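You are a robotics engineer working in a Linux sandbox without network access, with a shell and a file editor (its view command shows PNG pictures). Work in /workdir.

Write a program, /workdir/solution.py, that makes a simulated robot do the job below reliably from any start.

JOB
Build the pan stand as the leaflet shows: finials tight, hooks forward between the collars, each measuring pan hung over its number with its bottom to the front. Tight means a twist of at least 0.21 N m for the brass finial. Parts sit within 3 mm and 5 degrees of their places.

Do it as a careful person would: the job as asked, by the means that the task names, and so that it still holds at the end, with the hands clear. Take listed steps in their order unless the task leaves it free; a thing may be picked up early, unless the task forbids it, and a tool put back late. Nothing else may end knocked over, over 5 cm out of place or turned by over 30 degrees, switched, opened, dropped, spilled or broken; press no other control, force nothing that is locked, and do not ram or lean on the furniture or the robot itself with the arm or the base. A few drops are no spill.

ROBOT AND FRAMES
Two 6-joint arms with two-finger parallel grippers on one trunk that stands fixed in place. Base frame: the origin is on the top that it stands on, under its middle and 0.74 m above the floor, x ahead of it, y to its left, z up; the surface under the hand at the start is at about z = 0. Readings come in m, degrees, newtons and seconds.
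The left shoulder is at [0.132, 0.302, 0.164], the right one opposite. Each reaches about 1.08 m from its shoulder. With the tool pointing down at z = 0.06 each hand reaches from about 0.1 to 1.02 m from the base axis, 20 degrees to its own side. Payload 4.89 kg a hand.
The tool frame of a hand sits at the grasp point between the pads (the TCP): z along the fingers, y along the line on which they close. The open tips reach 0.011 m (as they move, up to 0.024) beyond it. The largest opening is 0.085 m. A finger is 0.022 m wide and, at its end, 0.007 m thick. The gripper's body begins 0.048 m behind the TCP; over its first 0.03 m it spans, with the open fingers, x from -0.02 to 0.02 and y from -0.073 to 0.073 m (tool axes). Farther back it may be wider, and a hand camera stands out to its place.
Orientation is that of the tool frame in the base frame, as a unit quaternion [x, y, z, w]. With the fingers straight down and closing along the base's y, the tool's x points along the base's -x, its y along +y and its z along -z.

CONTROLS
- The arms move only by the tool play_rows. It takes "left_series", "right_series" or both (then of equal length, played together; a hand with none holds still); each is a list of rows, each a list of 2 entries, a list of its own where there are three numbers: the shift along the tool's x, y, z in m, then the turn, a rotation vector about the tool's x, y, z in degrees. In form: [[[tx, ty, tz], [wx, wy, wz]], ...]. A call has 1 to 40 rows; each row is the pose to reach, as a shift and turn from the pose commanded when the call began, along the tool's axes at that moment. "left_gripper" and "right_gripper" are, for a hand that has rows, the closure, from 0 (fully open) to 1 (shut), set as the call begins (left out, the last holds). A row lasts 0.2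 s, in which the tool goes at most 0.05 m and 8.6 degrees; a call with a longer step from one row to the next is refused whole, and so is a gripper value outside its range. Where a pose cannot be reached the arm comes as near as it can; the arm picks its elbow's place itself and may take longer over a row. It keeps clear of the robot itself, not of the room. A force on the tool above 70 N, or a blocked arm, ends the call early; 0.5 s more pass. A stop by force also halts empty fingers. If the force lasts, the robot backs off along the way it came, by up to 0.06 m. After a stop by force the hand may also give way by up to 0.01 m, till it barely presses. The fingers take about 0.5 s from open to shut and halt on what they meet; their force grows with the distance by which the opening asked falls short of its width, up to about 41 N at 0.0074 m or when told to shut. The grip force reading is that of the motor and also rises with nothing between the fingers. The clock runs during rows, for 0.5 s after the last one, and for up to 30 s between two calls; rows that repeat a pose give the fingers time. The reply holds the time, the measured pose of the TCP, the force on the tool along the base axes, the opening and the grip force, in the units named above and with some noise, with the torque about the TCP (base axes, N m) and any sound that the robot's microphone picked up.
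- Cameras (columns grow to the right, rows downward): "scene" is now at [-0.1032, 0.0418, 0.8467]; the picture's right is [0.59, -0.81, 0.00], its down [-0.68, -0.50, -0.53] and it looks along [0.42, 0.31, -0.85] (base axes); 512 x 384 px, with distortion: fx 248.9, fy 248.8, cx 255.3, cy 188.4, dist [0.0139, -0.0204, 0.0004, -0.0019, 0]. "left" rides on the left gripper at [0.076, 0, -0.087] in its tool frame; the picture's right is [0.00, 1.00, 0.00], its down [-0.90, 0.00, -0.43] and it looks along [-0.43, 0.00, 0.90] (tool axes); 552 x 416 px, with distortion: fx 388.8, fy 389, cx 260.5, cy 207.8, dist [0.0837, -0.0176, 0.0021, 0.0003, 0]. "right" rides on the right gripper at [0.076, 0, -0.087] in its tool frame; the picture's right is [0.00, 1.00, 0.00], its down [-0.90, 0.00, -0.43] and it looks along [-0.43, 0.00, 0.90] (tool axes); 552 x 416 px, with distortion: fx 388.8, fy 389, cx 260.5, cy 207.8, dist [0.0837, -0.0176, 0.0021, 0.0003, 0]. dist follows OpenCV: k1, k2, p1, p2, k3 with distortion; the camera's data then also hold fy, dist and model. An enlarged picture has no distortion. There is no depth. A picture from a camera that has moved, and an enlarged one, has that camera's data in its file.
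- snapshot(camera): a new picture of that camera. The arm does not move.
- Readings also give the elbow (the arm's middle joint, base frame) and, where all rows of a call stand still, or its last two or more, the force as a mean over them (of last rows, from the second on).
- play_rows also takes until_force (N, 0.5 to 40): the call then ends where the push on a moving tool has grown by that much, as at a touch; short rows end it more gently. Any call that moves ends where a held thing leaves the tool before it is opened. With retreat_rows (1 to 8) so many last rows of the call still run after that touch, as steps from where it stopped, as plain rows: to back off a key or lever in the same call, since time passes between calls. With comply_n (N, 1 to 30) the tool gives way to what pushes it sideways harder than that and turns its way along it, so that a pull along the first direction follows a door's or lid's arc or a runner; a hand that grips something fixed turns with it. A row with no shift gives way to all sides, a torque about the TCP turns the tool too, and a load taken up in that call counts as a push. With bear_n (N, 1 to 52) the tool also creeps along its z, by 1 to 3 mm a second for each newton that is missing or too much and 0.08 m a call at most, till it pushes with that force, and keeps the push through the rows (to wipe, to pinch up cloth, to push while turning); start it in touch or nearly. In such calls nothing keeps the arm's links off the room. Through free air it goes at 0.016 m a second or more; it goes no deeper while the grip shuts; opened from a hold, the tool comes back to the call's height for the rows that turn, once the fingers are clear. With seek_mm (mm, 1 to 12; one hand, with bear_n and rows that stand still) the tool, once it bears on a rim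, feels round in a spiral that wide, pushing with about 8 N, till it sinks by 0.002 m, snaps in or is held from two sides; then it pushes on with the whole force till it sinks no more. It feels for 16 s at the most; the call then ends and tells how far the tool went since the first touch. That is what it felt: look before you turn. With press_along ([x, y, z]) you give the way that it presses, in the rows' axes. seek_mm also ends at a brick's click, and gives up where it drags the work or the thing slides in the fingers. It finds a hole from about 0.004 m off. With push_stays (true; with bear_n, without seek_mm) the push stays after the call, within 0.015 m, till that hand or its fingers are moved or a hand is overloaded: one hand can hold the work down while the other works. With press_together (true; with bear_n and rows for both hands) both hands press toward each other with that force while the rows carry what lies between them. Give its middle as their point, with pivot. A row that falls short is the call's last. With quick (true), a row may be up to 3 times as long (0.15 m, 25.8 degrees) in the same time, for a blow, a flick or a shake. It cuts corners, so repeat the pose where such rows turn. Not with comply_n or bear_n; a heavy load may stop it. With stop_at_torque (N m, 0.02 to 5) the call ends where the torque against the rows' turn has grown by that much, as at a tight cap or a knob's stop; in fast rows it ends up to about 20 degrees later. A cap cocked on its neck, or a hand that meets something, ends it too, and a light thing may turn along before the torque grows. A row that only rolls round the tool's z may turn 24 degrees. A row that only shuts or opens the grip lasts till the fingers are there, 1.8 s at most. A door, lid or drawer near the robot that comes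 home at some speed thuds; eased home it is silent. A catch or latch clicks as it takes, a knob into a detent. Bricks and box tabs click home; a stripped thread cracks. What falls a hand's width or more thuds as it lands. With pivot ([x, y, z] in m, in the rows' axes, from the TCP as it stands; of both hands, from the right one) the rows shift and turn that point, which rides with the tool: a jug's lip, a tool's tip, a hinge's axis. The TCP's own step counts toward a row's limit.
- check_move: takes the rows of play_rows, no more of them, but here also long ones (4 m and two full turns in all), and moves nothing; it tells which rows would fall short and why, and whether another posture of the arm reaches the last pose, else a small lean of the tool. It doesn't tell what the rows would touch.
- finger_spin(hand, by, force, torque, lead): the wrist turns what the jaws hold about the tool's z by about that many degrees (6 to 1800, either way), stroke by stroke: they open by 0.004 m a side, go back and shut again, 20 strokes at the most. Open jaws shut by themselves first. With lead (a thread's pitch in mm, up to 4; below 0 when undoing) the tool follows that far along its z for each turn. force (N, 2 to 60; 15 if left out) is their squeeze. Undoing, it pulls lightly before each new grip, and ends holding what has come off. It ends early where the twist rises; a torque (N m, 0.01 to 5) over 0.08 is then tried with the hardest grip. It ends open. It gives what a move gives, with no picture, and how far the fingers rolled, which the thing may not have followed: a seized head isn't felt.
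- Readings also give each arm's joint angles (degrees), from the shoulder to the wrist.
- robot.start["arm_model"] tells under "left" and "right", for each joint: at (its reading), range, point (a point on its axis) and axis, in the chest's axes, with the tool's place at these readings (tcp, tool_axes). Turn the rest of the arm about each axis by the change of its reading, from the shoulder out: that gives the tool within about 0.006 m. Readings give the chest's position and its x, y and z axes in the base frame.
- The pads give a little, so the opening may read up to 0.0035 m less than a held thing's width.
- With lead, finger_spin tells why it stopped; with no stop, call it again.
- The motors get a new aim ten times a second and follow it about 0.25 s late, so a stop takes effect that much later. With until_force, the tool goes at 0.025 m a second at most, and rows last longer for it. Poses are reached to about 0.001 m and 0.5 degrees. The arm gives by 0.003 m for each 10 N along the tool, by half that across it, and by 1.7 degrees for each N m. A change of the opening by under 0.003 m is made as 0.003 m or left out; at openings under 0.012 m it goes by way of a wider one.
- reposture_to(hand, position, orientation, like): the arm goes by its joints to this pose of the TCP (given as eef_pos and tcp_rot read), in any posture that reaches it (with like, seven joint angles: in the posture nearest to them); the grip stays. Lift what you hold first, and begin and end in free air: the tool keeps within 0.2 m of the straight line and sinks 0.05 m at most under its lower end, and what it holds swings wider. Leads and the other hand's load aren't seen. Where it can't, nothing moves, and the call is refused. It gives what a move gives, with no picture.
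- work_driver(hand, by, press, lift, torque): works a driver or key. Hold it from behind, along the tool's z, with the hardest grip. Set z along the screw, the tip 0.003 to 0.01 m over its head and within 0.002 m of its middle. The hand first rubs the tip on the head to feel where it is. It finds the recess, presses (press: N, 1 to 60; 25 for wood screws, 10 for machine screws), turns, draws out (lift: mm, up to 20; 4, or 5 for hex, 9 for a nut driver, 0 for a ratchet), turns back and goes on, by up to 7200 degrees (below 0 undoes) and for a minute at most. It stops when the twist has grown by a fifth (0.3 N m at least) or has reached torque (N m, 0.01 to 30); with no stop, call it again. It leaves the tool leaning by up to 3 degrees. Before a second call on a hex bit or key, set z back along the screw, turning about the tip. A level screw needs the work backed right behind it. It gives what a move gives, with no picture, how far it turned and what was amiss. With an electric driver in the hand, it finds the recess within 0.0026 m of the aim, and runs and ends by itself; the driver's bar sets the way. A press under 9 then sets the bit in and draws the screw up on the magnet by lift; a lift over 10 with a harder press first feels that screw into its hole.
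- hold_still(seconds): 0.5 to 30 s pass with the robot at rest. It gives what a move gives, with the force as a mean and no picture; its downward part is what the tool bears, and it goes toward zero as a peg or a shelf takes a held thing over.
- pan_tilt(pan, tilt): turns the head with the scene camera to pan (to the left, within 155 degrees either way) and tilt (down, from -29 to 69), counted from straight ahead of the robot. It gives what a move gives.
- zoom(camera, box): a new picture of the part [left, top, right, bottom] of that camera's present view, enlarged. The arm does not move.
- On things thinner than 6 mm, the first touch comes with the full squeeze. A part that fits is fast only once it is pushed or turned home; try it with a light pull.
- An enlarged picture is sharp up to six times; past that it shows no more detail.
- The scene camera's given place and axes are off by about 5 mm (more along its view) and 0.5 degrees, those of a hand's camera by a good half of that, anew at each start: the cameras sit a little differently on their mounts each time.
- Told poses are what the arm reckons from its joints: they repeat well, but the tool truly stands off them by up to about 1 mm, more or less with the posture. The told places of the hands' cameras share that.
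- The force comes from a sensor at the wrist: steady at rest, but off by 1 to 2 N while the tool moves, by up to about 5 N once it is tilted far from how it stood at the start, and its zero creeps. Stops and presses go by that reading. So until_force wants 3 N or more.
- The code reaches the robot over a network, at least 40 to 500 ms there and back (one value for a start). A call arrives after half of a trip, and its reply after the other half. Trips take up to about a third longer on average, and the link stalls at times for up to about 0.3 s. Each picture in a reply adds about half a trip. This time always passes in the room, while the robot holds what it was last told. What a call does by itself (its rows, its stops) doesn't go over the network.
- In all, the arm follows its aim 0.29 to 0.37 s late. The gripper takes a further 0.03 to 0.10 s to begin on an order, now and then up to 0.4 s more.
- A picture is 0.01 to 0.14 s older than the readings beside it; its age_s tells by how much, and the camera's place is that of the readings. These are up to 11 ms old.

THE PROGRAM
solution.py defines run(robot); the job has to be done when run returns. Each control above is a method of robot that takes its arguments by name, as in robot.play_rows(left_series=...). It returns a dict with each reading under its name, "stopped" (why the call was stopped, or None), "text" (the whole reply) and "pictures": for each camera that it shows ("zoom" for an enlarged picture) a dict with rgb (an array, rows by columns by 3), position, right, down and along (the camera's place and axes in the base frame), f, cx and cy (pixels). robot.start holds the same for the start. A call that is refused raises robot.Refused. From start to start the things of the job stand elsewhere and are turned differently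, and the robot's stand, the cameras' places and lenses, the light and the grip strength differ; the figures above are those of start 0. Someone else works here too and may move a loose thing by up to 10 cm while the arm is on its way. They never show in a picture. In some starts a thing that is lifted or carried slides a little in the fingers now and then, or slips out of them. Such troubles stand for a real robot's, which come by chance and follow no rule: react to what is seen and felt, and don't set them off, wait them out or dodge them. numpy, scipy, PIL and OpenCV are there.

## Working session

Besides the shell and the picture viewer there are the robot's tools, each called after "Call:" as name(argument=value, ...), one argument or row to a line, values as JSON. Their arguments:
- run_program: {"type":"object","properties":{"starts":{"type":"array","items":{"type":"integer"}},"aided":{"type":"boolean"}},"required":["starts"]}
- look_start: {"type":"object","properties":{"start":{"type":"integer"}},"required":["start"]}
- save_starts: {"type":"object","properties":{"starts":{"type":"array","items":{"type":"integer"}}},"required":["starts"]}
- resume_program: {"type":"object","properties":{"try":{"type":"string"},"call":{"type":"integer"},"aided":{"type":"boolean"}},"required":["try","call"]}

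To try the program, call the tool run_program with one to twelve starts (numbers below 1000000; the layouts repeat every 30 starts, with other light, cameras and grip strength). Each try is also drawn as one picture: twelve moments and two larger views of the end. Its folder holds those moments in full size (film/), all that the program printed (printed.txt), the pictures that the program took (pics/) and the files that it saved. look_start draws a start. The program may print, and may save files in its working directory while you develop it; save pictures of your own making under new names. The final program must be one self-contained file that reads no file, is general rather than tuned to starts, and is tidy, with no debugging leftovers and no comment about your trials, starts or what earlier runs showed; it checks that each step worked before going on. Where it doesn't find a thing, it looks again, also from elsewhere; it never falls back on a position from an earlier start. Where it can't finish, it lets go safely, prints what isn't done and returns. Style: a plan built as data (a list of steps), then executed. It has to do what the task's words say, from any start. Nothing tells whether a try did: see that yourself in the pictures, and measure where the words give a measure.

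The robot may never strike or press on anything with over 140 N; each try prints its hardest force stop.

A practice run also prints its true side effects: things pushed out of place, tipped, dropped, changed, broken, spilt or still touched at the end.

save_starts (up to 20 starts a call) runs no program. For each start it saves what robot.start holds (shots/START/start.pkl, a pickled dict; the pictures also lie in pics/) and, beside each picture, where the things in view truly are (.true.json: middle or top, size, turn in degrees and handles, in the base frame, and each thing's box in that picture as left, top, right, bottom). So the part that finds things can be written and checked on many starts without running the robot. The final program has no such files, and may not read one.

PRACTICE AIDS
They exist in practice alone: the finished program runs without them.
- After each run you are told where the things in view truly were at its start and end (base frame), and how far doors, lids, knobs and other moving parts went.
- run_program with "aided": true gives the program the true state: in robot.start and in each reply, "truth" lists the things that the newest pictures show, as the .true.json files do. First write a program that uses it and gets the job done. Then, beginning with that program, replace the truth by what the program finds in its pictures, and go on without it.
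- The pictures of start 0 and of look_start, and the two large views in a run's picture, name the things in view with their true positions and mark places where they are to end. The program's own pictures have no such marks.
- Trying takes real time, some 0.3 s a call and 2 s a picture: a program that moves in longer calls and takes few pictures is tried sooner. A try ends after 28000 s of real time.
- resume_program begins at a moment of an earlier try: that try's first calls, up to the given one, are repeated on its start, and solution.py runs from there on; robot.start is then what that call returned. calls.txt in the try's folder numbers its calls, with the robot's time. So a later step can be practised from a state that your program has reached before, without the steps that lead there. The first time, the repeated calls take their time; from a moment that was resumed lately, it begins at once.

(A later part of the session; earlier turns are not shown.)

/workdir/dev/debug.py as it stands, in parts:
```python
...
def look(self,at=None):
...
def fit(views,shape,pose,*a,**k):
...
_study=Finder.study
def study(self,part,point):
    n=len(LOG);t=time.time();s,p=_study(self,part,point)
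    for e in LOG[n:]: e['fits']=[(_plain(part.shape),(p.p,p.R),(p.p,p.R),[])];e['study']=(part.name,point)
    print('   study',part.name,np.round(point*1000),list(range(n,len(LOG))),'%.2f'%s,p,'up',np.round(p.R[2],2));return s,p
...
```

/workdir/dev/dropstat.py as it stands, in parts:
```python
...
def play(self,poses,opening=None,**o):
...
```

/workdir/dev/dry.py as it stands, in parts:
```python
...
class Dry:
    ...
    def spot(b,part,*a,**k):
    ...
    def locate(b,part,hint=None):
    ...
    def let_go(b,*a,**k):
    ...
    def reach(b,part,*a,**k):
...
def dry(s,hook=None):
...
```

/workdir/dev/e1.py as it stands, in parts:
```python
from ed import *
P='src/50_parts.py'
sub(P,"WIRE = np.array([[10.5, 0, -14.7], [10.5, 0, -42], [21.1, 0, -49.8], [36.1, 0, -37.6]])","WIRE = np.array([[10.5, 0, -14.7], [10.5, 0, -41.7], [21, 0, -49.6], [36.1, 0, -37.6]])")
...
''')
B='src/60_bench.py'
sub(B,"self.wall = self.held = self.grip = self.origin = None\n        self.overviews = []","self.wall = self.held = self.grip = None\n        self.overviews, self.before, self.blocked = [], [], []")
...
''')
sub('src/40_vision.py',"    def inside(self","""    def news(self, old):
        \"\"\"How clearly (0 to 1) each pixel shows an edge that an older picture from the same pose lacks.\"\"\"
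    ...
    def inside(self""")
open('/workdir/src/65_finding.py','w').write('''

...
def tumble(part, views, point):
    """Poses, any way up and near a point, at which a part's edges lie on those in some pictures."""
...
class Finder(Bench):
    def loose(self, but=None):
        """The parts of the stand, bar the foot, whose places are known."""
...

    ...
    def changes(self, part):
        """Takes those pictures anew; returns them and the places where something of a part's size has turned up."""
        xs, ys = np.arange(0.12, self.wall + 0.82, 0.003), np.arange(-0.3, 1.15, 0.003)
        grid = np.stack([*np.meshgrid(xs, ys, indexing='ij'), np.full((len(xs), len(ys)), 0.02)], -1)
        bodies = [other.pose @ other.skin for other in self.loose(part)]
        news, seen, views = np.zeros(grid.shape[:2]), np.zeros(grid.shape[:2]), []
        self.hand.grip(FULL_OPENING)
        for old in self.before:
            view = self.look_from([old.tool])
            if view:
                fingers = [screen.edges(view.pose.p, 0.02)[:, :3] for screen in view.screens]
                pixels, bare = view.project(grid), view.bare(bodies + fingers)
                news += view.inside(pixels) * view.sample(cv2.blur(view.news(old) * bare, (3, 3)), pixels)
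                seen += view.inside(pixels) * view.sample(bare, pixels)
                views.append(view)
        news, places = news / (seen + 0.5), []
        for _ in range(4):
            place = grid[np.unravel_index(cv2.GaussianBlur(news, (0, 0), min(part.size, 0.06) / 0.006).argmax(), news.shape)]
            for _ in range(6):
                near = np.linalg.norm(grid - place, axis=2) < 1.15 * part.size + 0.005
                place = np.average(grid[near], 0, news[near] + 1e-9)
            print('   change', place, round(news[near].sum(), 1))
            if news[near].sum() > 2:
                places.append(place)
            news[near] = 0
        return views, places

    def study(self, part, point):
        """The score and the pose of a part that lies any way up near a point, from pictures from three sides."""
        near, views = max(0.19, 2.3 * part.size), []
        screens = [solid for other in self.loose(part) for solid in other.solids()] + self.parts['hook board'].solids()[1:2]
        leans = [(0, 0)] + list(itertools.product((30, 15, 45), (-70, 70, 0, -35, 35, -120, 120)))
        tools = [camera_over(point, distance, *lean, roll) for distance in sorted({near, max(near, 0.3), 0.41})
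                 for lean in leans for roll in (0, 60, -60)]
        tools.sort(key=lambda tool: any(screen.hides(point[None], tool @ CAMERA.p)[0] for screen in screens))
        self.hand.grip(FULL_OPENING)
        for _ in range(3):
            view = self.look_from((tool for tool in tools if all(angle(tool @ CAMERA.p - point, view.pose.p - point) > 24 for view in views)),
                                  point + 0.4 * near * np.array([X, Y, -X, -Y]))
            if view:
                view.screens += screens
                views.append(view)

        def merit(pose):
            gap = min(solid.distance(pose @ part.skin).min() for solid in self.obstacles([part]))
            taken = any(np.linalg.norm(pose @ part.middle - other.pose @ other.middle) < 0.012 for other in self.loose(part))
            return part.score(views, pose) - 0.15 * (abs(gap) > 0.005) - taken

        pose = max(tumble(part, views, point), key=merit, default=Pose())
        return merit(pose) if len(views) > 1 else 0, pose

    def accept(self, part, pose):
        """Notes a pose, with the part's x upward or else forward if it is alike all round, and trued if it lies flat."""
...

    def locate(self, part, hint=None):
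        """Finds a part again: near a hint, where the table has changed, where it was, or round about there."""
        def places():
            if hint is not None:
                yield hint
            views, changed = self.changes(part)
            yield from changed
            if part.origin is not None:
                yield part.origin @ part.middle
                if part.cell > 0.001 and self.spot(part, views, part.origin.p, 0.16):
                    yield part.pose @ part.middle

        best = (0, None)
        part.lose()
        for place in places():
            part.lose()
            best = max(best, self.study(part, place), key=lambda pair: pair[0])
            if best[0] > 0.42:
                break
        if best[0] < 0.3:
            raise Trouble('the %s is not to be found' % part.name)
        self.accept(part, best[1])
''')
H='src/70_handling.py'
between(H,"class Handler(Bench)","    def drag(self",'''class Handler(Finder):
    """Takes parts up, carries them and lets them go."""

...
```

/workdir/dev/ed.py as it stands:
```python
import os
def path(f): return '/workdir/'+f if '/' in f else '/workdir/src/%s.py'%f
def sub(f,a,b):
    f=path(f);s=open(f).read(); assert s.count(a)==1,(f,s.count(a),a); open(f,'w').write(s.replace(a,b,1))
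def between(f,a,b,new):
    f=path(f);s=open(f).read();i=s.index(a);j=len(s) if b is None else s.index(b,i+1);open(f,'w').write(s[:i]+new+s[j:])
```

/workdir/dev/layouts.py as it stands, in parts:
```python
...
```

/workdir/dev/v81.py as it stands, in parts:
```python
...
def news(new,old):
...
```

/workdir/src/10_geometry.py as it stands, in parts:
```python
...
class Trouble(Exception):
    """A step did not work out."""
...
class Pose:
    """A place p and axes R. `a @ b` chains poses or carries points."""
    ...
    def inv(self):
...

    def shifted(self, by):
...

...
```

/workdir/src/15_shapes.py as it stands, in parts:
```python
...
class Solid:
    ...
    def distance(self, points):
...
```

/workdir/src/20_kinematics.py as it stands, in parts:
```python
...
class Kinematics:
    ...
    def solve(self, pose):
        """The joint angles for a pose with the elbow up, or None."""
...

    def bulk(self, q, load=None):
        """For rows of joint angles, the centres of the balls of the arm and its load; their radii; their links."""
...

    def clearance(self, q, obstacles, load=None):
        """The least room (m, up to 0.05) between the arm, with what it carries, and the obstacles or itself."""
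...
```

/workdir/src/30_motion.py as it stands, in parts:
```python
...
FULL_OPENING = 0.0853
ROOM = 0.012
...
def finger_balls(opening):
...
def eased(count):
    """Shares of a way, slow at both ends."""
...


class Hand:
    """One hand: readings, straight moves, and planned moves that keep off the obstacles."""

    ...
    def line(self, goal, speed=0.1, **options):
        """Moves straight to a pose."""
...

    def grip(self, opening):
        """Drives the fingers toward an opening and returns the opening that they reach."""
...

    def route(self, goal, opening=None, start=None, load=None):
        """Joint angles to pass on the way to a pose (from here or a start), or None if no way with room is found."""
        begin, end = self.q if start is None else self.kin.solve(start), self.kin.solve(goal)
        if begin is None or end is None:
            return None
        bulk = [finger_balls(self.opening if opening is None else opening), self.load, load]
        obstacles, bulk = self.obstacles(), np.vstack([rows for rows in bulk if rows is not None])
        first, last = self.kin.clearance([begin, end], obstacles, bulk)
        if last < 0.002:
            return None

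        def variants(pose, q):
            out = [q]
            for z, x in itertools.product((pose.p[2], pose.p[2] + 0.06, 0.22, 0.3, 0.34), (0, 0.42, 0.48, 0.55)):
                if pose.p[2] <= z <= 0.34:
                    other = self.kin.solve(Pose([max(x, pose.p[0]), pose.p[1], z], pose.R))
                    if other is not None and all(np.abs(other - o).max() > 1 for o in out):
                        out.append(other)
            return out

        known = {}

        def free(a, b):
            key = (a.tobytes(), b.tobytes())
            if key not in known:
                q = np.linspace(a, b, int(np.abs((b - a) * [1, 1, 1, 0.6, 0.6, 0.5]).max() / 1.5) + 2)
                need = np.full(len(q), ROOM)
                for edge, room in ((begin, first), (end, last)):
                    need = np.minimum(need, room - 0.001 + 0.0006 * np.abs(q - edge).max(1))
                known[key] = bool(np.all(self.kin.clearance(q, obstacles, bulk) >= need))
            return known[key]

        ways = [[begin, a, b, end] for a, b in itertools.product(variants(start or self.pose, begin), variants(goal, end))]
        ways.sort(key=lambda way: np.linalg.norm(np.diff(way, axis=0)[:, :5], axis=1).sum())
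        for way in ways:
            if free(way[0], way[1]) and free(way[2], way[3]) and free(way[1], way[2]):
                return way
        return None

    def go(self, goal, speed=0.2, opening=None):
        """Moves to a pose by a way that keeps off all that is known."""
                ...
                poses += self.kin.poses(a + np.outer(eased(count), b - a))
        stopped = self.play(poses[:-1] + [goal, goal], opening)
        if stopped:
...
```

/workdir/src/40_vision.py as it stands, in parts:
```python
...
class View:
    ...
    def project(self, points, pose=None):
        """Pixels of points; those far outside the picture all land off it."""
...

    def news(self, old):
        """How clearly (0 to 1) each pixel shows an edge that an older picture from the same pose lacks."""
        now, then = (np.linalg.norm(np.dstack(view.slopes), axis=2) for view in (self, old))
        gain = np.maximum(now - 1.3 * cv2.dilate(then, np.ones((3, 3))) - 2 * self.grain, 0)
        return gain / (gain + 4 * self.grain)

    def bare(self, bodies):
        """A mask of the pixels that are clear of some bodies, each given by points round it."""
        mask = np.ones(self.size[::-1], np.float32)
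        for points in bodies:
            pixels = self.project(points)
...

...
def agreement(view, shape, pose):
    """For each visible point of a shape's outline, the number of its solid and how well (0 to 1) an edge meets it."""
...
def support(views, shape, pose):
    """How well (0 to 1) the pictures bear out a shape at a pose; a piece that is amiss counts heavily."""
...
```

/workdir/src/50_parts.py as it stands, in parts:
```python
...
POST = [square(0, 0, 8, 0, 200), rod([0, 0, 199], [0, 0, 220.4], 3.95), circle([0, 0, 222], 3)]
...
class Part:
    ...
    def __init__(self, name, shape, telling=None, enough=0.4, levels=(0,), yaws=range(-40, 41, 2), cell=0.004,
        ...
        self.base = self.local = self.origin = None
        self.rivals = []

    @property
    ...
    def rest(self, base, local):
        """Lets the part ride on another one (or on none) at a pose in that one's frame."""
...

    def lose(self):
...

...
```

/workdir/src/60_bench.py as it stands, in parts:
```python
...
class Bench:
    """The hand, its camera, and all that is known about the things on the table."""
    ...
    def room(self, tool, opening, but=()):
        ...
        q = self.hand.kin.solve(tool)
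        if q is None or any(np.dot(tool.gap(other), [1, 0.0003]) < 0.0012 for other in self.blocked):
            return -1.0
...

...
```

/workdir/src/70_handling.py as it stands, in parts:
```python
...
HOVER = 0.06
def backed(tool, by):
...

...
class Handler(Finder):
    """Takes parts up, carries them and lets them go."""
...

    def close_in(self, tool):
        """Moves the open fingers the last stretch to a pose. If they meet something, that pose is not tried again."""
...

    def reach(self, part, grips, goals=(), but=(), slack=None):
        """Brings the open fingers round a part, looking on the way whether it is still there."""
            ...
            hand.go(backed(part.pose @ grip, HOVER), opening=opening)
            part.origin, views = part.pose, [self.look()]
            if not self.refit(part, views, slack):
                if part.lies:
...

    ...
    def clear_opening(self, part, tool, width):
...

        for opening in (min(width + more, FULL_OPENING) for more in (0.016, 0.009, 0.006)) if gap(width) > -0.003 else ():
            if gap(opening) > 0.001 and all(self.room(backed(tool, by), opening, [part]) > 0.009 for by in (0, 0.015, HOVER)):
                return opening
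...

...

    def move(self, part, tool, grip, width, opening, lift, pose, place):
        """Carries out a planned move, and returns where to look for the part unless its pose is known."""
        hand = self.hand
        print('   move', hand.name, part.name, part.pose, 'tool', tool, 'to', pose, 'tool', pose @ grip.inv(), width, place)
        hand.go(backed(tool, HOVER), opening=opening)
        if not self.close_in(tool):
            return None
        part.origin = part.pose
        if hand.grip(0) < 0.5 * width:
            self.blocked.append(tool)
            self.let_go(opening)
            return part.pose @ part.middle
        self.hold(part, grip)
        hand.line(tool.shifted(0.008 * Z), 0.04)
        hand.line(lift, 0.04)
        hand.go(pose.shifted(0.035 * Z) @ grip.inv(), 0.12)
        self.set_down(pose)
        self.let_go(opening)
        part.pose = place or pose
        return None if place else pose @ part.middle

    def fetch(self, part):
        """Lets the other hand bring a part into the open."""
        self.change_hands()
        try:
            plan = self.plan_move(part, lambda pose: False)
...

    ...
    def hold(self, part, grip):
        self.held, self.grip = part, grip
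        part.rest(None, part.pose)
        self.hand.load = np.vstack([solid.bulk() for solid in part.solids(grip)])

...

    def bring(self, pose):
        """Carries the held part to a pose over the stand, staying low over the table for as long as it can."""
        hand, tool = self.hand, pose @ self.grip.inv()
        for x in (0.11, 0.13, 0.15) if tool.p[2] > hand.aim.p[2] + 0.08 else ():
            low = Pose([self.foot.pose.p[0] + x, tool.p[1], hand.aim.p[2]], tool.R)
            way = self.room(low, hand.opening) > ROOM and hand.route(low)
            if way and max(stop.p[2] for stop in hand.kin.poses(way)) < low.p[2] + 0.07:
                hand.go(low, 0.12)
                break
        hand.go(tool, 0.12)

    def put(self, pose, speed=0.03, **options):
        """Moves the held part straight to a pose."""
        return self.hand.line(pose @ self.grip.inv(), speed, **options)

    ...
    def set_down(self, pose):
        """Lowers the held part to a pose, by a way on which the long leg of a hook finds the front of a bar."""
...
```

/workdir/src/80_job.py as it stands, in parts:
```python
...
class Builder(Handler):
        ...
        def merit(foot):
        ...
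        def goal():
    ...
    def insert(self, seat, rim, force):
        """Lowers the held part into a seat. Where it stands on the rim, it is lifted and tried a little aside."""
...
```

View /workdir/pics/a.png

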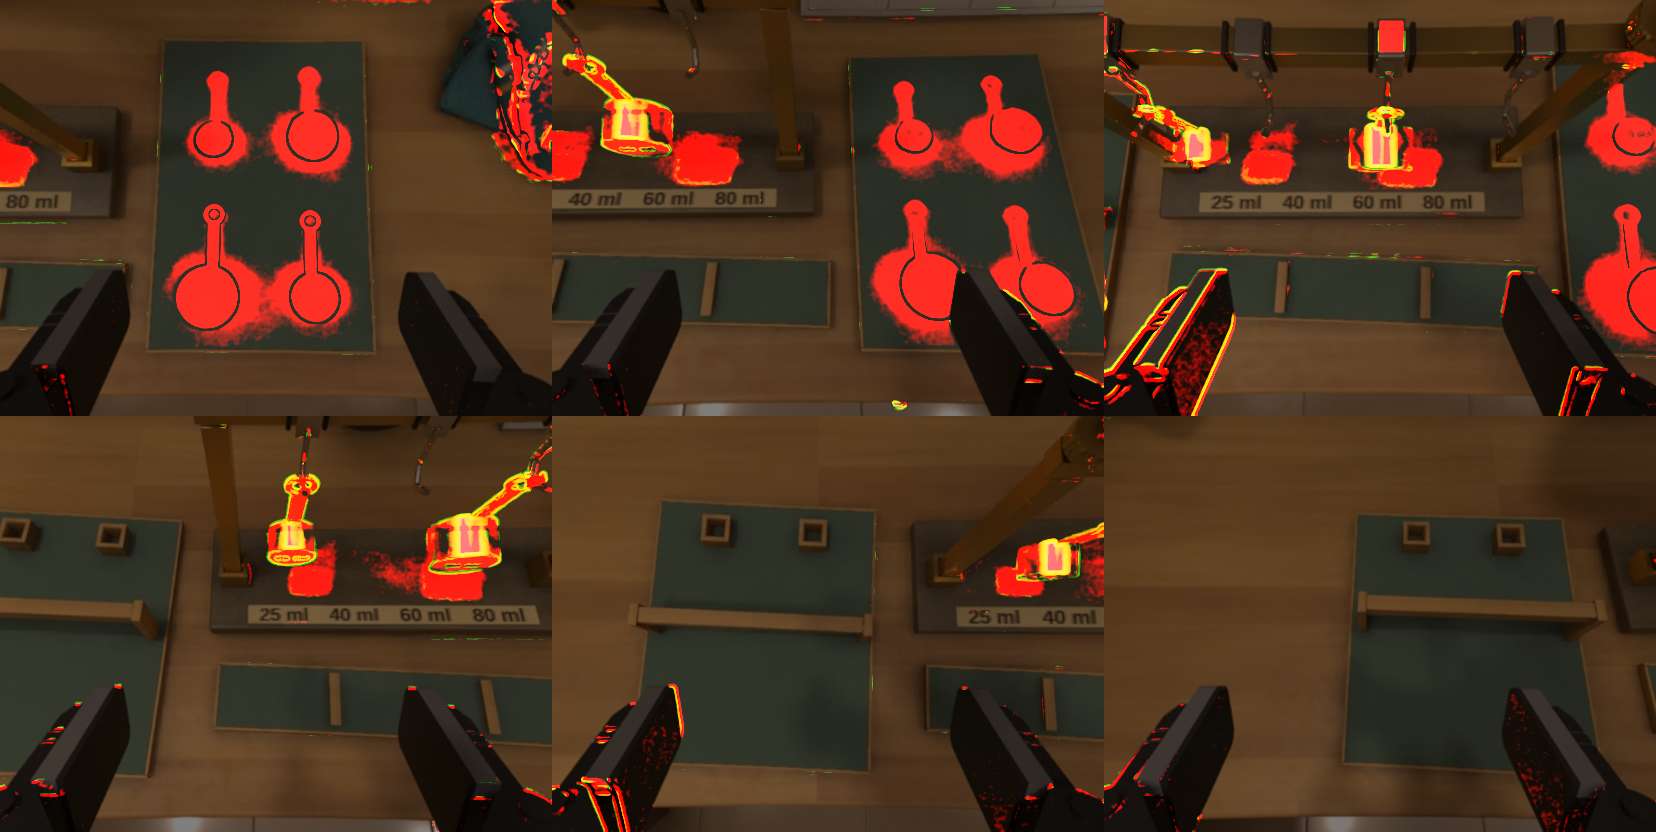

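```bash
cd /workdir/dev; cat > e4.py <<'EOF'
from ed import *
between('40_vision','    def news(self, old):','    def bare(self','''    def news(self, old):
        """How clearly (0 to 1) each pixel shows an edge that an older picture from about the same pose lacks."""
        corners = self.pose @ (0.42 * np.array([[x, y, 1] for x in (-0.5, 0.5) for y in (-0.4, 0.4)]))
        warp = cv2.getPerspectiveTransform(*(view.project(corners).astype(np.float32) for view in (old, self)))
        now, then = (np.linalg.norm(np.dstack(view.slopes), axis=2) for view in (self, old))
        then = cv2.warpPerspective(cv2.dilate(then, np.ones((3, 3))), warp, self.size.tolist(), borderValue=255)
        gain = np.maximum(now - 1.3 * then - 2 * self.grain, 0)
        return gain / (gain + 4 * self.grain)

''')
sub('50_parts','''        self.rivals = []
''','''        self.rivals, self.likely = [], []
''')
between('65_finding','        news, places = news / (seen + 0.5), []','    def study(self','''        news, places = news / (seen + 0.5), []
        for _ in range(4):
            place = grid[np.unravel_index(cv2.GaussianBlur(news, (0, 0), min(part.size, 0.06) / 0.006).argmax(), news.shape)]
            for _ in range(6):
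                near = np.linalg.norm(grid - place, axis=2) < 1.15 * part.size + 0.005
                place = np.average(grid[near], 0, news[near] + 1e-9)
            print('   change', place, round(news[near].sum(), 1))
            if news[near].sum() > 5:
                places.append((place, news[near].sum() > 18))
            news[near] = 0
        return views, places

''')
sub('65_finding','''returns them and the places where something of a part's size has turned up."""''','''returns them and the places where something of a part's size has turned up,
        each with whether that is plain to see."""''')
sub('65_finding','''    def study(self, part, point):
        """The score and the pose of a part that lies any way up near a point, from pictures from three sides."""''','''    def study(self, part, point):
        """The score and the pose of a part near a point, any way up or in a likely pose, from pictures from three sides."""''')
between('65_finding','        def merit(pose):','    def accept(self','''        def merit(pose, likely):
            gap = min(solid.distance(pose @ part.skin).min() for solid in self.obstacles([part]))
            taken = any(np.linalg.norm(pose @ part.middle - other.pose @ other.middle) < 0.012 for other in self.loose(part))
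            odd = 0.15 * (gap > 0.005) + 0.3 * (gap < -0.004)
            return part.score(views, pose) + (0.05 if likely else -odd) - taken, pose

        if len(views) < 2:
            return 0, None
        seeds = [pose for pose in part.likely if np.linalg.norm(pose @ part.middle - point) < 0.05]
        fits = [merit(fit(views, part.shape, pose, (4, 6, 3, 4, 6, 4), frame=Pose(pose @ part.middle)), True) for pose in seeds]
        return max(fits + [merit(pose, False) for pose in tumble(part, views, point)], key=lambda pair: pair[0])

''')
between('65_finding','    def locate(self',None,'''    def locate(self, part, hint=None):
        """Finds a part again: near a hinted pose, where the table has changed, where it was or was to go, or round about."""
        def places():
            if hint is not None:
                part.likely.insert(0, hint)
                yield hint @ part.middle, True
            views[:], changed = self.changes(part)
            yield from changed
            yield from ((pose @ part.middle, False) for pose in part.likely if pose is not hint)
            if part.origin is not None and part.cell > 0.001 and self.spot(part, views, part.origin.p, 0.16):
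                yield part.pose @ part.middle, False

        best, views = (0, None), []
        part.lose()
        for place, plain in places():
            part.lose()
            score, pose = self.study(part, place)
            if score > max(best[0], 0.33 if plain else 0.43):
                best = score, pose
            if best[0] > 0.43:
                break
        if best[1] is None:
            raise Trouble('the %s is not to be found' % part.name)
        self.accept(part, best[1])
        self.before = views or self.before
''')
# blocked poses with a range
sub('60_bench','any(np.dot(tool.gap(other), [1, 0.0003]) < 0.0012 for other in self.blocked)','any(np.dot(tool.gap(other), [1, 0.0003]) < near for other, near in self.blocked)')
between('70_handling','    def close_in(self','    def reach(self','''    def close_in(self, tool, near=0.0012):
        """Moves the open fingers the last stretch to a pose. If they meet something, no pose near it is tried again."""
        hand = self.hand
        hand.line(backed(tool, 0.025), 0.05, until_force=8)
        hand.line(tool, 0.03, until_force=6)
        if hand.pose.gap(tool)[0] < 0.003:
            return True
        self.blocked.append((tool, near))
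        hand.line(backed(tool, HOVER))
        return False

''')
sub('70_handling','''            part.origin, views = part.pose, [self.look()]
''','''            part.origin, part.likely, views = part.pose, [part.pose, *goals[:1]], [self.look()]
''')
sub('70_handling','''        for opening in (min(width + more, FULL_OPENING) for more in (0.016, 0.009, 0.006)) if gap(width) > -0.003 else ():
''','''        if gap(width) < -0.003 or self.room(tool, width, [part]) < 0.008:
            return None
        for opening in (min(width + more, FULL_OPENING) for more in (0.016, 0.009, 0.006)):
''')
between('70_handling','        hand.go(backed(tool, HOVER), opening=opening)\n        if not self.close_in(tool):','    def fetch(self','''        hand.go(backed(tool, HOVER), opening=opening)
        part.origin, part.likely = part.pose, [part.pose, pose]
        if hand.name == 'left' and self.gone(part):
            self.blocked.append((tool, 0.0012))
            return part.pose
        if not self.close_in(tool, 0.006):
            return part.pose
        if hand.grip(0) < 0.5 * width:
            self.blocked.append((tool, 0.006))
            self.let_go(opening)
            return part.pose
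        self.hold(part, grip)
        hand.line(tool.shifted(0.008 * Z), 0.04)
        hand.line(lift, 0.04)
        hand.go(pose.shifted(0.035 * Z) @ grip.inv(), 0.12)
        self.set_down(pose)
        self.let_go(opening)
        part.pose = place or pose
        return None if place else pose

''')
sub('70_handling','''and returns where to look for the part unless its pose is known''','''and returns the pose to look for the part at unless it is known''')
sub('70_handling','''    def move(self, part, tool''','''    def gone(self, part):
        """Whether a part that ought to be in plain view is not there."""
        view = self.look()
        view.screens += self.obstacles([part])
        pose = fit([view], part.shape, part.pose, (1.5, 1.5, 1, 2, 2, 2), frame=Pose(part.pose @ part.middle))
        return len(agreement(view, part.shape, pose)) > 40 and support([view], part.shape, pose) < 0.2

    def move(self, part, tool''')
sub('70_handling','''        self.held, self.grip = part, grip
        part.rest(None, part.pose)
''','''        self.held, self.grip, self.blocked = part, grip, []
        part.rest(None, part.pose)
''')
# straight carrying
sub('20_kinematics','''    def bulk(self, q, load=None):''','''    def bow(self, a, b):
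        """By how much the joints have to deviate half way between two stances for the tool to keep to a straight line."""
        first, middle, last = self.poses([a, (a + b) / 2, b])
        q = self.solve(Pose((first.p + last.p) / 2, middle.R))
        return np.zeros(6) if q is None or np.abs(q - (a + b) / 2).max() > 40 else q - (a + b) / 2

    def bulk(self, q, load=None):''')
between('30_motion','    def route(self','        stopped = self.play(poses[:-1]','''    def route(self, goal, opening=None, start=None, load=None):
        """The legs of a way to a pose (from here or a start), or None if no way with room is found.
        With a load, straight legs are tried first: the arcs of the joints would swing it out to the table's edge."""
        begin, end = self.q if start is None else self.kin.solve(start), self.kin.solve(goal)
        if begin is None or end is None:
            return None
        bulk = [rows for rows in (finger_balls(self.opening if opening is None else opening), self.load, load) if rows is not None]
        start, obstacles, laden, bulk = start or self.pose, self.obstacles(), len(bulk) > 1, np.vstack(bulk)
        first, last = self.kin.clearance([begin, end], obstacles, bulk)
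        if last < 0.002:
            return None

        def variants(pose, q):
            out, fronts = [q], [0, 0.42, 0.48, 0.55] + [max(start.p[0], goal.p[0])] * laden
            for z, x in itertools.product((pose.p[2], pose.p[2] + 0.06, 0.22, 0.3, 0.34), fronts):
                if pose.p[2] <= z <= 0.34:
                    other = self.kin.solve(Pose([max(x, pose.p[0]), pose.p[1], z], pose.R))
                    if other is not None and all(np.abs(other - o).max() > 1 for o in out):
                        out.append(other)
            return [tuple(q) for q in out]

        @functools.lru_cache(None)
        def leg(a, b, straight):
            a, b = np.array(a), np.array(b)
            bow = self.kin.bow(a, b) * straight
            count = int(((np.abs(b - a) + 3 * np.abs(bow)) * [1, 1, 1, 0.6, 0.6, 0.5]).max() / 1.5) + 2
            q, need = along((a, b, bow), np.linspace(0, 1, count)), np.full(count, ROOM)
            for edge, room in ((begin, first), (end, last)):
                need = np.minimum(need, room - 0.001 + 0.0006 * np.abs(q - edge).max(1))
            return np.all(self.kin.clearance(q, obstacles, bulk) >= need) and (a, b, bow)

        ways = [(tuple(begin), a, b, tuple(end)) for a, b in itertools.product(variants(start, begin), variants(goal, end))]
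        ways.sort(key=lambda way: np.linalg.norm(np.diff(way, axis=0)[:, :5], axis=1).sum())
        for straight, way in itertools.product((True, False) if laden else [False], ways):
            if all(leg(way[k], way[k + 1], straight) for k in (0, 2, 1)):
                return [leg(a, b, straight) for a, b in zip(way, way[1:]) if a != b] or [leg(way[0], way[3], False)]
        return None

    def go(self, goal, speed=0.2, opening=None):
        """Moves to a pose by a way that keeps off all that is known."""
        legs = self.route(goal, opening)
        if legs is None:
            raise Trouble('no free way to %s' % goal)
        poses = []
        for leg in legs:
            stops = self.kin.poses(along(leg, np.linspace(0, 1, 13)))
            far, degrees = 12 * np.max([u.gap(v) for u, v in zip(stops, stops[1:])], axis=0)
            poses += self.kin.poses(along(leg, eased(int(np.ceil(np.pi / 2 * max(far / (0.2 * speed), degrees / 7.5, 1))))))
''')
sub('30_motion','''class Hand:''','''def along(leg, shares):
    """Joint angles at shares of a leg, which is given by its two ends and its bow."""
    a, b, bow = leg
    return a + np.outer(shares, b - a) + np.outer(4 * shares * (1 - shares), bow)


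class Hand:''')
between('70_handling','    def bring(self','    def put(self','''    def bring(self, pose):
        """Carries the held part to a pose over the stand, staying low over the table for as long as it can."""
        hand, tool = self.hand, pose @ self.grip.inv()
        fronts = (0.1, 0.115, 0.13, 0.15) if tool.gap(hand.aim)[0] > 0.12 and self.held.shape is not POST else ()
        for x, y, R in itertools.product(fronts, (0, 0.06 * np.sign(hand.aim.p[1] - tool.p[1])), (hand.aim.R, tool.R)):
            low = Pose([self.foot.pose.p[0] + x, tool.p[1] + y, hand.aim.p[2]], R)
            legs = self.room(low, hand.opening) > ROOM and hand.route(low)
            if legs and max(stop.p[2] for stop in hand.kin.poses([leg[1] for leg in legs])) < low.p[2] + 0.03 \\
                    and hand.route(tool, start=low):
                hand.go(low, 0.12)
                break
        hand.go(tool, 0.12)

''')
EOF
python3 e4.py; cat dry.py | head -70
```

```text
"""Runs the plan without vision or physics on a layout, to test the motion planning."""
from layouts import *
import io,contextlib,lib
G=vars(lib)
def truth(s):
    T=layout(s);hb=tp(T['hook board'][0]) if 'hook board' in T else flat(np.mean([t['centre'] for t in T['square brass post']],0)*[1,1,0]+[0.1,0,0])
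    foot=tp(T['limestone foot'][0]) if 'limestone foot' in T else flat(hb.p+[-0.1,0.34,0])
    r=T['collared brass rail'][0];rail=tp(r).shifted(r['centre'][2]*Z)
    if s in(5,17,23,28): rail=rail@Pose(R=turn(Y,-90))
    rb=tp(T['rail board'][0]) if 'rail board' in T else (rail.levelled() if rail.p[2]>0.02 else flat(foot.p+[0.19,0,0]))
    pb=tp(T['pan board'][0]) if 'pan board' in T else flat([hb.p[0]-0.008,foot.p[1]+0.335,0])
    P={'foot':foot,'hook board':hb,'rail':rail,'rail board':rb,'pan board':pb}
    for k,t in enumerate(sorted(T['brass finial'],key=lambda t:t['centre'][1]),1): P['finial %d'%k]=flat([*t['centre'][:2],0.012])
    for n,(x,y) in zip(PANS,((-0.045,-0.05),(0.113,0.05),(-0.045,0.05),(0.113,-0.05))): P[n]=pb@flat([x,y,0.012+PANS[n][1]/1000],180)
    return P
class Dummy:
    def __init__(s,tool): s.tool=tool;s.screens=[];s.pose=tool@CAMERA;s.twin=None
class Dry:
    Refused=RuntimeError
    def __init__(s,start): s.start=start;s.r={k:v for k,v in start.items() if k.startswith(('left','right'))};s.r.update(text='',stopped=None);s.rows=0;s.worst=(1,'');s.step='';s.width=0.028
    def set(s,hand,P):
        q=hand.kin.solve(P);a=np.zeros(7);n=hand.name
        if q is None: s.worst=(-1,s.step+' unreachable');q=hand.q
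        a[JOINTS]=q;s.r.update({n+'_eef_pos':P.p,n+'_tcp_rot':Rotation.from_matrix(P.R).as_quat(),n+'_joint angles':a});return q
    def play_rows(s,**k):
        hand=s.b.hand if s.b.hand.name+'_series' in k else s.b.other;rows,g=k[hand.name+'_series'],k.get(hand.name+'_gripper')
        qs=[s.set(hand,hand.aim@Pose(p,turn(w,1))) for p,w in rows];s.rows+=len(qs)+3
        if np.abs(np.diff([hand.q]+qs,axis=0)).max()>30: s.worst=(-2,s.step+' jump')
        c=hand.kin.clearance(qs[::2],s.b.obstacles())
        if c.min()<s.worst[0] and hand is s.b.hand:
            import traceback
            s.worst=(c.min(),s.step+('' if c.min()>0.007 else ' '+'/'.join(f.name for f in traceback.extract_stack()[-5:-2])+' '+blame(s.b,hand.kin.poses(qs[::2][c.argmin()])[0],0.05)))
        if g is not None: s.r[hand.name+'_opening']=s.width if g==1 else (1-g)*FULL_OPENING
        return dict(s.r)
    def finger_spin(s,**k): s.set(s.b.hand,s.b.hand.pose.shifted(-0.006*Z));return dict(s.r,stopped='twist',text='twist')
def patch(P,robot):
    G['fit']=lambda views,shape,guess,*a,**k:guess
    G['support']=lambda views,shape,pose:0.9 if shape is not HOLES or abs(pose.R[:,2]@robot.b.rail.pose.R[:,2])>0.7 else 0.1
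    Bench.look=lambda b,at=None:Dummy(b.hand.pose)
    def spot(b,part,*a,**k):
        if part.pose is None: part.pose=P[part.name]
        return True
    Bench.spot=spot
    def wall(b):
        robot.b=b;b.wall=P['hook board'].p[0]-0.612;b.fixtures.append(block([-900,-2000,0],[b.wall*1000,2000,2000]))
    Bench.find_wall=wall
    def lower(b,pose,force=8): b.put(pose);return 0.0
    Handler.lower=lower
    def locate(b,part,hint=None):
        part.rest(None,robot.last[part.name]);robot.log.append(('locate',0))
    Finder.locate=locate;robot.last={}
    if not hasattr(Handler,'_let_go'): Handler._let_go=Handler.let_go;Handler._plan_move=Handler.plan_move
    def let_go(b,*a,**k):
        part=b.held;Handler._let_go(b,*a,**k)
        if part: robot.last[part.name]=part.pose
    Handler.let_go=let_go
    def plan_move(b,part,ready):
        r=Handler._plan_move(b,part,ready)
        if r: robot.width=r[2];robot.moves.append(b.hand.name[0].upper()+part.name+(WHY[0] if os.environ.get('W') else ''))
        return r
    Handler.plan_move=plan_move;robot.moves=[]
    if not hasattr(Handler,'_reach'): Handler._reach=Handler.reach
    def reach(b,part,*a,**k):
        robot.width=0.066 if 'board' in part.name else {'foot':.028,'post':.016,'rail':.014,'fini':.028,'hook':.019}.get(part.name[:4]) or PANS[part.name][0]/500
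        c=Handler._reach(b,part,*a,**k);robot.log.append((part.name,round(angle(b.hand.pose.R[:,2],-Z))));return c
    Handler.reach=reach
_choose=Handler.choose;WHY=['']
def choose(b,part,grips,goals=(),but=(),pose=None):
    c=_choose(b,part,grips,goals,but,pose)
    if c is None and VERBOSE and pose is None:
```

```bash
cd /workdir/dev; sed -n '70,200p' dry.py; cat dryall.sh
```

```text
    if c is None and VERBOSE and pose is None:
        def room(g,o): return min([b.room(part.pose@g,o,[part]),b.room(backed(part.pose@g,HOVER),o)]+[b.room(x@g,o,[part,*but]) for x in goals])
        g,o=max(grips,key=lambda go:room(*go))
        WHY[0]='%s at %s wall %.3f tool %s: '%(part.name,part.pose.p,b.wall,(part.pose@g).R[:,2])+' | '.join([blame(b,part.pose@g,o,[part]),blame(b,backed(part.pose@g,HOVER),o)]+[blame(b,x@g,o,[part,*but]) for x in goals])+(' foot %s'%b.foot.pose.p[:2])
    return c
Handler.choose=choose;VERBOSE=os.environ.get('V')
def dry(s,hook=None):
    P=truth(s);robot=Dry(pickle.load(open('/workdir/shots/%d/start.pkl'%s,'rb')));robot.log=[];patch(P,robot);fails=[]
    def execute(b,plan):
        robot.b=b
        for name,need,step,*a in plan:
            robot.step=name;t=time.time()
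            try:
                if hook: hook(b,name,P)
                step(*a)
                if name[:4]=='look' and len(b.before)<6: fails.append('views %d'%len(b.before))
            except Trouble as e:
                fails.append('%s: %s'%(name,e) if not VERBOSE else '' if fails and 'pan' in name and 'hook' in ''.join(fails) else '\n    %s: %s'%(name,WHY[0] if 'no room' in str(e) or 'no place' in str(e) else e))
                if b.held: b.held.pose=Pose([5,5,5]);b.held=b.grip=b.hand.load=None
                if not name.startswith(('hook','fin')) and 'pan' not in name: break
            if time.time()-t>25: fails.append('%s slow %.0f'%(name,time.time()-t))
    G['execute']=execute
    with contextlib.redirect_stdout(io.StringIO()): G['run'](robot)
    return robot,fails,P
if __name__=='__main__':
    for s in map(int,sys.argv[1:]):
        t=time.time();r,fails,P=dry(s);b=r.b
        print(s,'%.0fs rows %d'%(time.time()-t,r.rows),'worst %.0f %s'%(r.worst[0]*1000,r.worst[1]),'move',np.round((b.foot.pose.p-P['foot'].p)[:2]*1000),'%.0f'%b.foot.pose.yaw,'takes',len(r.log),r.moves,'board',np.round(b.parts['rail board'].pose.gap(P['rail board']),3),*fails,flush=True)
#!/bin/bash
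cd /workdir/dev; export OMP_NUM_THREADS=1 OPENBLAS_NUM_THREADS=1
L=(${@:-$(seq 0 29)}); n=${#L[@]}; h=$(((n+1)/2))
python3 dry.py ${L[@]:0:$h} > /tmp/d1.txt 2>&1 & python3 dry.py ${L[@]:$h} > /tmp/d2.txt 2>&1; wait; cat /tmp/d1.txt /tmp/d2.txt
```

```bash
cd /workdir/dev; cat > /tmp/e.py <<'EOF'
from ed import *
sub('dev/dry.py',"    Bench.spot=spot\n","    Bench.spot=spot;Handler.gone=lambda b,part:False;robot.edge={};robot.high={}\n")
sub('dev/dry.py',"        if np.abs(np.diff([hand.q]+qs","""        if s.b.held and hand.load is not None:
            ps=[p@s.b.grip@s.b.held.middle for p in hand.kin.poses(qs)];k=s.b.held.name[:4].replace('ml','').strip('0123456789 ') or 'pan'
            s.edge[k]=min(s.edge.get(k,1),s.b.wall+0.81-max(p[0] for p in ps))
            for p in ps: s.high.setdefault(k,[]).append(p[2]>0.12)
        if np.abs(np.diff([hand.q]+qs""")
sub('dev/dry.py',",*fails,flush=True)",",'edge',{k:round(v*1000) for k,v in r.edge.items()},'high',{k:sum(v) for k,v in r.high.items()},*fails,flush=True)")
EOF
cp /tmp/e.py e5.py; python3 e5.py; time ./dryall.sh | sed "s/np.int64//g; s/['()]//g" | cut -c1-290
```

```text
0 17s rows 3467 worst 13 hook 1 move [75. -3.] 0 takes 16 [] board [0.005 3.   ] edge {post: 175, rail: 105, fini: 46, hook: 34, m: 77} high {post: 160, rail: 37, fini: 66, hook: 150, m: 259}
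1 22s rows 3690 worst 8 hook 1 move [60.  0.] 8 takes 15 [Lrail, Lfinial 2] board [0. 0.] edge {rail: 103, post: 203, fini: 33, hook: 22, m: 64} high {rail: 37, post: 154, fini: 65, hook: 151, m: 250}
2 28s rows 3499 worst 10 finial 2 move [60.  3.] 9 takes 15 [Lfinial 2] board [0. 0.] edge {post: 211, rail: 114, fini: 34, hook: 23, m: 64} high {post: 155, rail: 37, fini: 65, hook: 181, m: 218}
3 20s rows 3764 worst 11 finial 2 move [75.  0.] 3 takes 16 [Lrail, Lfinial 2] board [0.02 0.  ] edge {rail: 120, post: 207, fini: 53, hook: 41, m: 82} high {rail: 37, post: 154, fini: 67, hook: 147, m: 235}
4 24s rows 3697 worst 9 finial 2 move [ 60. -24.] -2 takes 15 [Lrail, Lfinial 2] board [0. 0.] edge {rail: 129, post: 170, fini: 40, hook: 28, m: 71} high {rail: 37, post: 158, fini: 67, hook: 150, m: 261}
/workdir/src/70_handling.py:247: UserWarning: Gimbal lock detected. Setting third angle to zero since it is not possible to uniquely determine all angles.
  hint = self.movepart, *plan if plan else self.fetchpart
5 23s rows 3758 worst 10 finial 2 move [75. -6.] 2 takes 16 [Lrail, Lfinial 2] board [0. 0.] edge {rail: 111, post: 111, fini: 41, hook: 29, m: 72} high {rail: 47, post: 164, fini: 71, hook: 149, m: 254}
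6 22s rows 3657 worst 10 hook 1 move [60. -9.] 6 takes 15 [Lrail, Lfinial 2] board [0. 0.] edge {rail: 116, post: 209, fini: 42, hook: 31, m: 132} high {rail: 37, post: 154, fini: 69, hook: 152, m: 249}
7 22s rows 3633 worst 13 finial 2 move [120.  -3.] 6 takes 16 [Lfinial 2] board [ 0.015 12.   ] edge {post: 203, rail: 123, fini: 80, hook: 2, m: 42} high {post: 157, rail: 37, fini: 66, hook: 156, m: 272}
8 24s rows 3844 worst 9 finial 2 move [90. -0.] -1 takes 16 [Lrail, Lfinial 2] board [0.03 0.  ] edge {rail: 112, post: 166, fini: 37, hook: 25, m: 68} high {rail: 37, post: 161, fini: 66, hook: 155, m: 258}
9 22s rows 3636 worst 10 finial 2 move [98. -0.] -1 takes 17 [Lfinial 2] board [0.005 6.   ] edge {post: 186, rail: 115, fini: 62, hook: 49, m: 78} high {post: 161, rail: 37, fini: 64, hook: 179, m: 253}
10 20s rows 3480 worst 9 finial 2 move [60.  6.] 5 takes 16 [Lfinial 2] board [0. 0.] edge {post: 207, rail: 130, fini: 33, hook: 21, m: 64} high {post: 153, rail: 37, fini: 64, hook: 152, m: 254}
11 32s rows 3566 worst 9 finial 2 move [ 30. -21.] 10 takes 14 [Lrail, Lfinial 2] board [0. 0.] edge {rail: 76, post: 207, fini: 50, hook: 39, m: 124} high {rail: 37, post: 154, fini: 107, hook: 216, m: 242} views 4
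12 17s rows 3535 worst 9 finial 2 move [60. -0.] 10 takes 16 [Lfinial 2] board [ 0.015 21.   ] edge {post: 211, rail: 122, fini: 43, hook: 31, m: 136} high {post: 154, rail: 37, fini: 64, hook: 153, m: 232}
13 29s rows 3597 worst 10 finial 2 move [60.  3.] 7 takes 16 [Lfinial 2] board [ 0.005 12.   ] edge {post: 133, rail: 120, fini: 73, hook: 62, m: 104} high {post: 166, rail: 37, fini: 70, hook: 214, m: 245} views 5
14 19s rows 3586 worst 12 80 ml pan move [105.  15.] -2 takes 16 [Lfinial 2] board [ 0.03 21.  ] edge {post: 171, rail: 92, fini: 42, hook: 30, m: 73} high {post: 162, rail: 37, fini: 65, hook: 152, m: 280}
15 26s rows 3512 worst 10 finial 2 move [75.  6.] 8 takes 15 [Lfinial 2] board [0. 0.] edge {post: 209, rail: 122, fini: 31, hook: 18, m: 120} high {post: 157, rail: 37, fini: 66, hook: 153, m: 228}
16 30s rows 3480 worst 8 80 ml pan move [60. -3.] 9 takes 16 [Lfinial 2] board [0. 0.] edge {post: 210, rail: 77, fini: 54, hook: 43, m: 124} high {post: 156, rail: 40, fini: 69, hook: 217, m: 228} views 5
17 19s rows 3489 worst 10 finial 2 move [68. 33.] 7 takes 15 [Lfinial 2] board [0. 0.] edge {post: 207, rail: 39, fini: 39, hook: 28, m: 123} high {post: 159, rail: 45, fini: 69, hook: 155, m: 232}
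18 22s rows 3530 worst 10 finial 2 move [45. -6.] 14 takes 15 [Lfinial 2] board [0. 0.] edge {post: 227, rail: 126, fini: 79, hook: 66, m: 108} high {post: 154, rail: 40, fini: 65, hook: 151, m: 208}
19 22s rows 3479 worst 9 finial 2 move [75.  3.] -1 takes 16 [Lfinial 2] board [0. 0.] edge {post: 163, rail: 86, fini: 33, hook: 21, m: 64} high {post: 159, rail: 37, fini: 66, hook: 153, m: 280}
20 37s rows 3841 worst 10 80 ml pan move [90. 12.] -5 takes 16 [Lrail, Lfinial 2] board [0.025 3.   ] edge {rail: 103, post: 178, fini: 53, hook: 41, m: 69} high {rail: 37, post: 162, fini: 63, hook: 208, m: 282}
21 25s rows 3836 worst 10 finial 2 move [90. -3.] -4 takes 16 [Lrail, Lfinial 2] board [0. 3.] edge {rail: 104, post: 189, fini: 49, hook: 38, m: 80} high {rail: 37, post: 157, fini: 68, hook: 151, m: 296}
22 29s rows 3702 worst 3 80 ml pan let_go/let_go/line finial 1 3, rail board 12 move [60. -0.] 2 takes 15 [Lrail, Lfinial 2] board [0. 0.] edge {rail: 98, post: 113, fini: 53, hook: 41, m: 82} high {rail: 37, post: 165, fini: 69, hook: 212, m: 277} views 5
23 20s rows 3496 worst 10 finial 2 move [90.  0.] 0 takes 15 [Lfinial 2] board [0. 0.] edge {post: 170, rail: 40, fini: 40, hook: 27, m: 71} high {post: 159, rail: 44, fini: 66, hook: 150, m: 261}
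24 15s rows 3370 worst 12 hook 4 move [60.  0.] -2 takes 15 [] board [0. 0.] edge {post: 56, rail: 91, fini: 56, hook: 44, m: 86} high {post: 167, rail: 37, fini: 65, hook: 150, m: 253}
25 20s rows 3454 worst 12 hook 2 move [90.  0.] 5 takes 15 [Lfinial 2] board [0. 0.] edge {post: 202, rail: 88, fini: -4, hook: -15, m: 94} high {post: 155, rail: 37, fini: 65, hook: 155, m: 238}
26 22s rows 3500 worst 10 finial 2 move [90.  6.] 11 takes 15 [Lfinial 2] board [0. 0.] edge {post: 204, rail: 101, fini: 69, hook: -7, m: 130} high {post: 161, rail: 37, fini: 63, hook: 159, m: 231}
27 21s rows 3581 worst 13 hook 3 move [ 75. -12.] -3 takes 16 [Lfinial 2] board [0.015 9.   ] edge {post: 196, rail: 115, fini: 49, hook: 36, m: 80} high {post: 155, rail: 37, fini: 65, hook: 152, m: 246}
28 20s rows 3511 worst 10 finial 2 move [ 60. -30.] -2 takes 16 [Lfinial 2] board [0. 0.] edge {post: 170, rail: 41, fini: 41, hook: 29, m: 72} high {post: 157, rail: 45, fini: 67, hook: 150, m: 265}
29 20s rows 3635 worst 9 finial 2 move [105.   0.] -1 takes 17 [Lfinial 2] board [0.035 0.   ] edge {post: 182, rail: 118, fini: 58, hook: 46, m: 86} high {post: 159, rail: 37, fini: 64, hook: 155, m: 248}
real	5m45.908s
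user	11m20.973s
sys	0m1.381s
```

```bash
cd /workdir/dev; cat > t.py <<'EOF'
from dry import *
_go=Hand.go
def go(h,goal,*a,**k):
    if h.load is not None:
        legs=h.route(goal);b=R[0].b
        if 'post' not in b.held.name: print(R[0].step,b.held.name,'x_rel/y/z',[tuple(np.round((p.p-b.foot.pose.p)*1000).astype(int).tolist()) for p in h.kin.poses([legs[0][0]]+[l[1] for l in legs])],'bowed' if np.any(legs[0][2]) else 'ARC','yaw %.0f'%goal.yaw,file=sys.stderr)
    return _go(h,goal,*a,**k)
Hand.go=go;R=[None]
def hook(b,name,P): R[0]=b.robot
for s in sys.argv[1:]:
    r,f,P=dry(int(s),hook);print(r.b.foot.pose,r.b.wall+0.81-r.b.foot.pose.p[0],f)
EOF
python3 t.py 10 2>&1 | cut -c1-200
```

```text
rail rail x_rel/y/z [(82, 70, 92), (100, 11, 92)] bowed yaw 97
rail rail x_rel/y/z [(100, 11, 92), (14, 11, 298)] bowed yaw 95
finial 1 finial 1 x_rel/y/z [(127, -380, 88), (130, -207, 88)] bowed yaw -0
finial 1 finial 1 x_rel/y/z [(130, -207, 88), (130, -207, 148), (39, -147, 289)] bowed yaw -0
finial 2 finial 2 x_rel/y/z [(130, -280, 97), (125, -370, 97)] bowed yaw -0
finial 2 finial 2 x_rel/y/z [(122, -370, 88), (197, 111, 88), (100, 111, 88)] bowed yaw -0
finial 2 finial 2 x_rel/y/z [(100, 111, 88), (127, 111, 88), (100, 171, 289), (11, 171, 289)] bowed yaw -0
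hook 1 hook 4 x_rel/y/z [(32, -264, 131), (100, -162, 131)] bowed yaw -90
hook 1 hook 4 x_rel/y/z [(100, -162, 131), (127, -162, 191), (67, -102, 291), (29, -102, 291)] bowed yaw -85
hook 2 hook 3 x_rel/y/z [(32, -312, 131), (197, -30, 131), (100, -30, 131)] bowed yaw -85
hook 2 hook 3 x_rel/y/z [(100, -30, 131), (100, -30, 220), (23, -30, 291)] bowed yaw -85
hook 3 hook 2 x_rel/y/z [(32, -362, 130), (197, 40, 130), (115, 40, 130)] bowed yaw -85
hook 3 hook 2 x_rel/y/z [(115, 40, 130), (115, 40, 190), (17, 40, 290)] bowed yaw -85
hook 4 hook 1 x_rel/y/z [(32, -410, 130), (197, 112, 130), (115, 112, 130)] bowed yaw -85
hook 4 hook 1 x_rel/y/z [(115, 112, 130), (115, 112, 190), (10, 112, 290)] bowed yaw -85
25 ml pan 25 ml pan x_rel/y/z [(-26, 287, 92), (127, 287, 220), (124, -86, 160)] bowed yaw -2
40 ml pan 40 ml pan x_rel/y/z [(135, 385, 91), (197, 385, 151), (118, -16, 154)] bowed yaw -2
60 ml pan 60 ml pan x_rel/y/z [(-23, 385, 90), (130, 116, 90)] bowed yaw -2
60 ml pan 60 ml pan x_rel/y/z [(130, 116, 90), (112, 56, 151)] bowed yaw -2
80 ml pan 80 ml pan x_rel/y/z [(135, 285, 89), (100, 127, 89)] bowed yaw -2
80 ml pan 80 ml pan x_rel/y/z [(100, 127, 89), (105, 127, 148)] bowed yaw -2
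[353. 415.   0.] mm [5. 0. 0.] deg 0.2300000000000001 []
```

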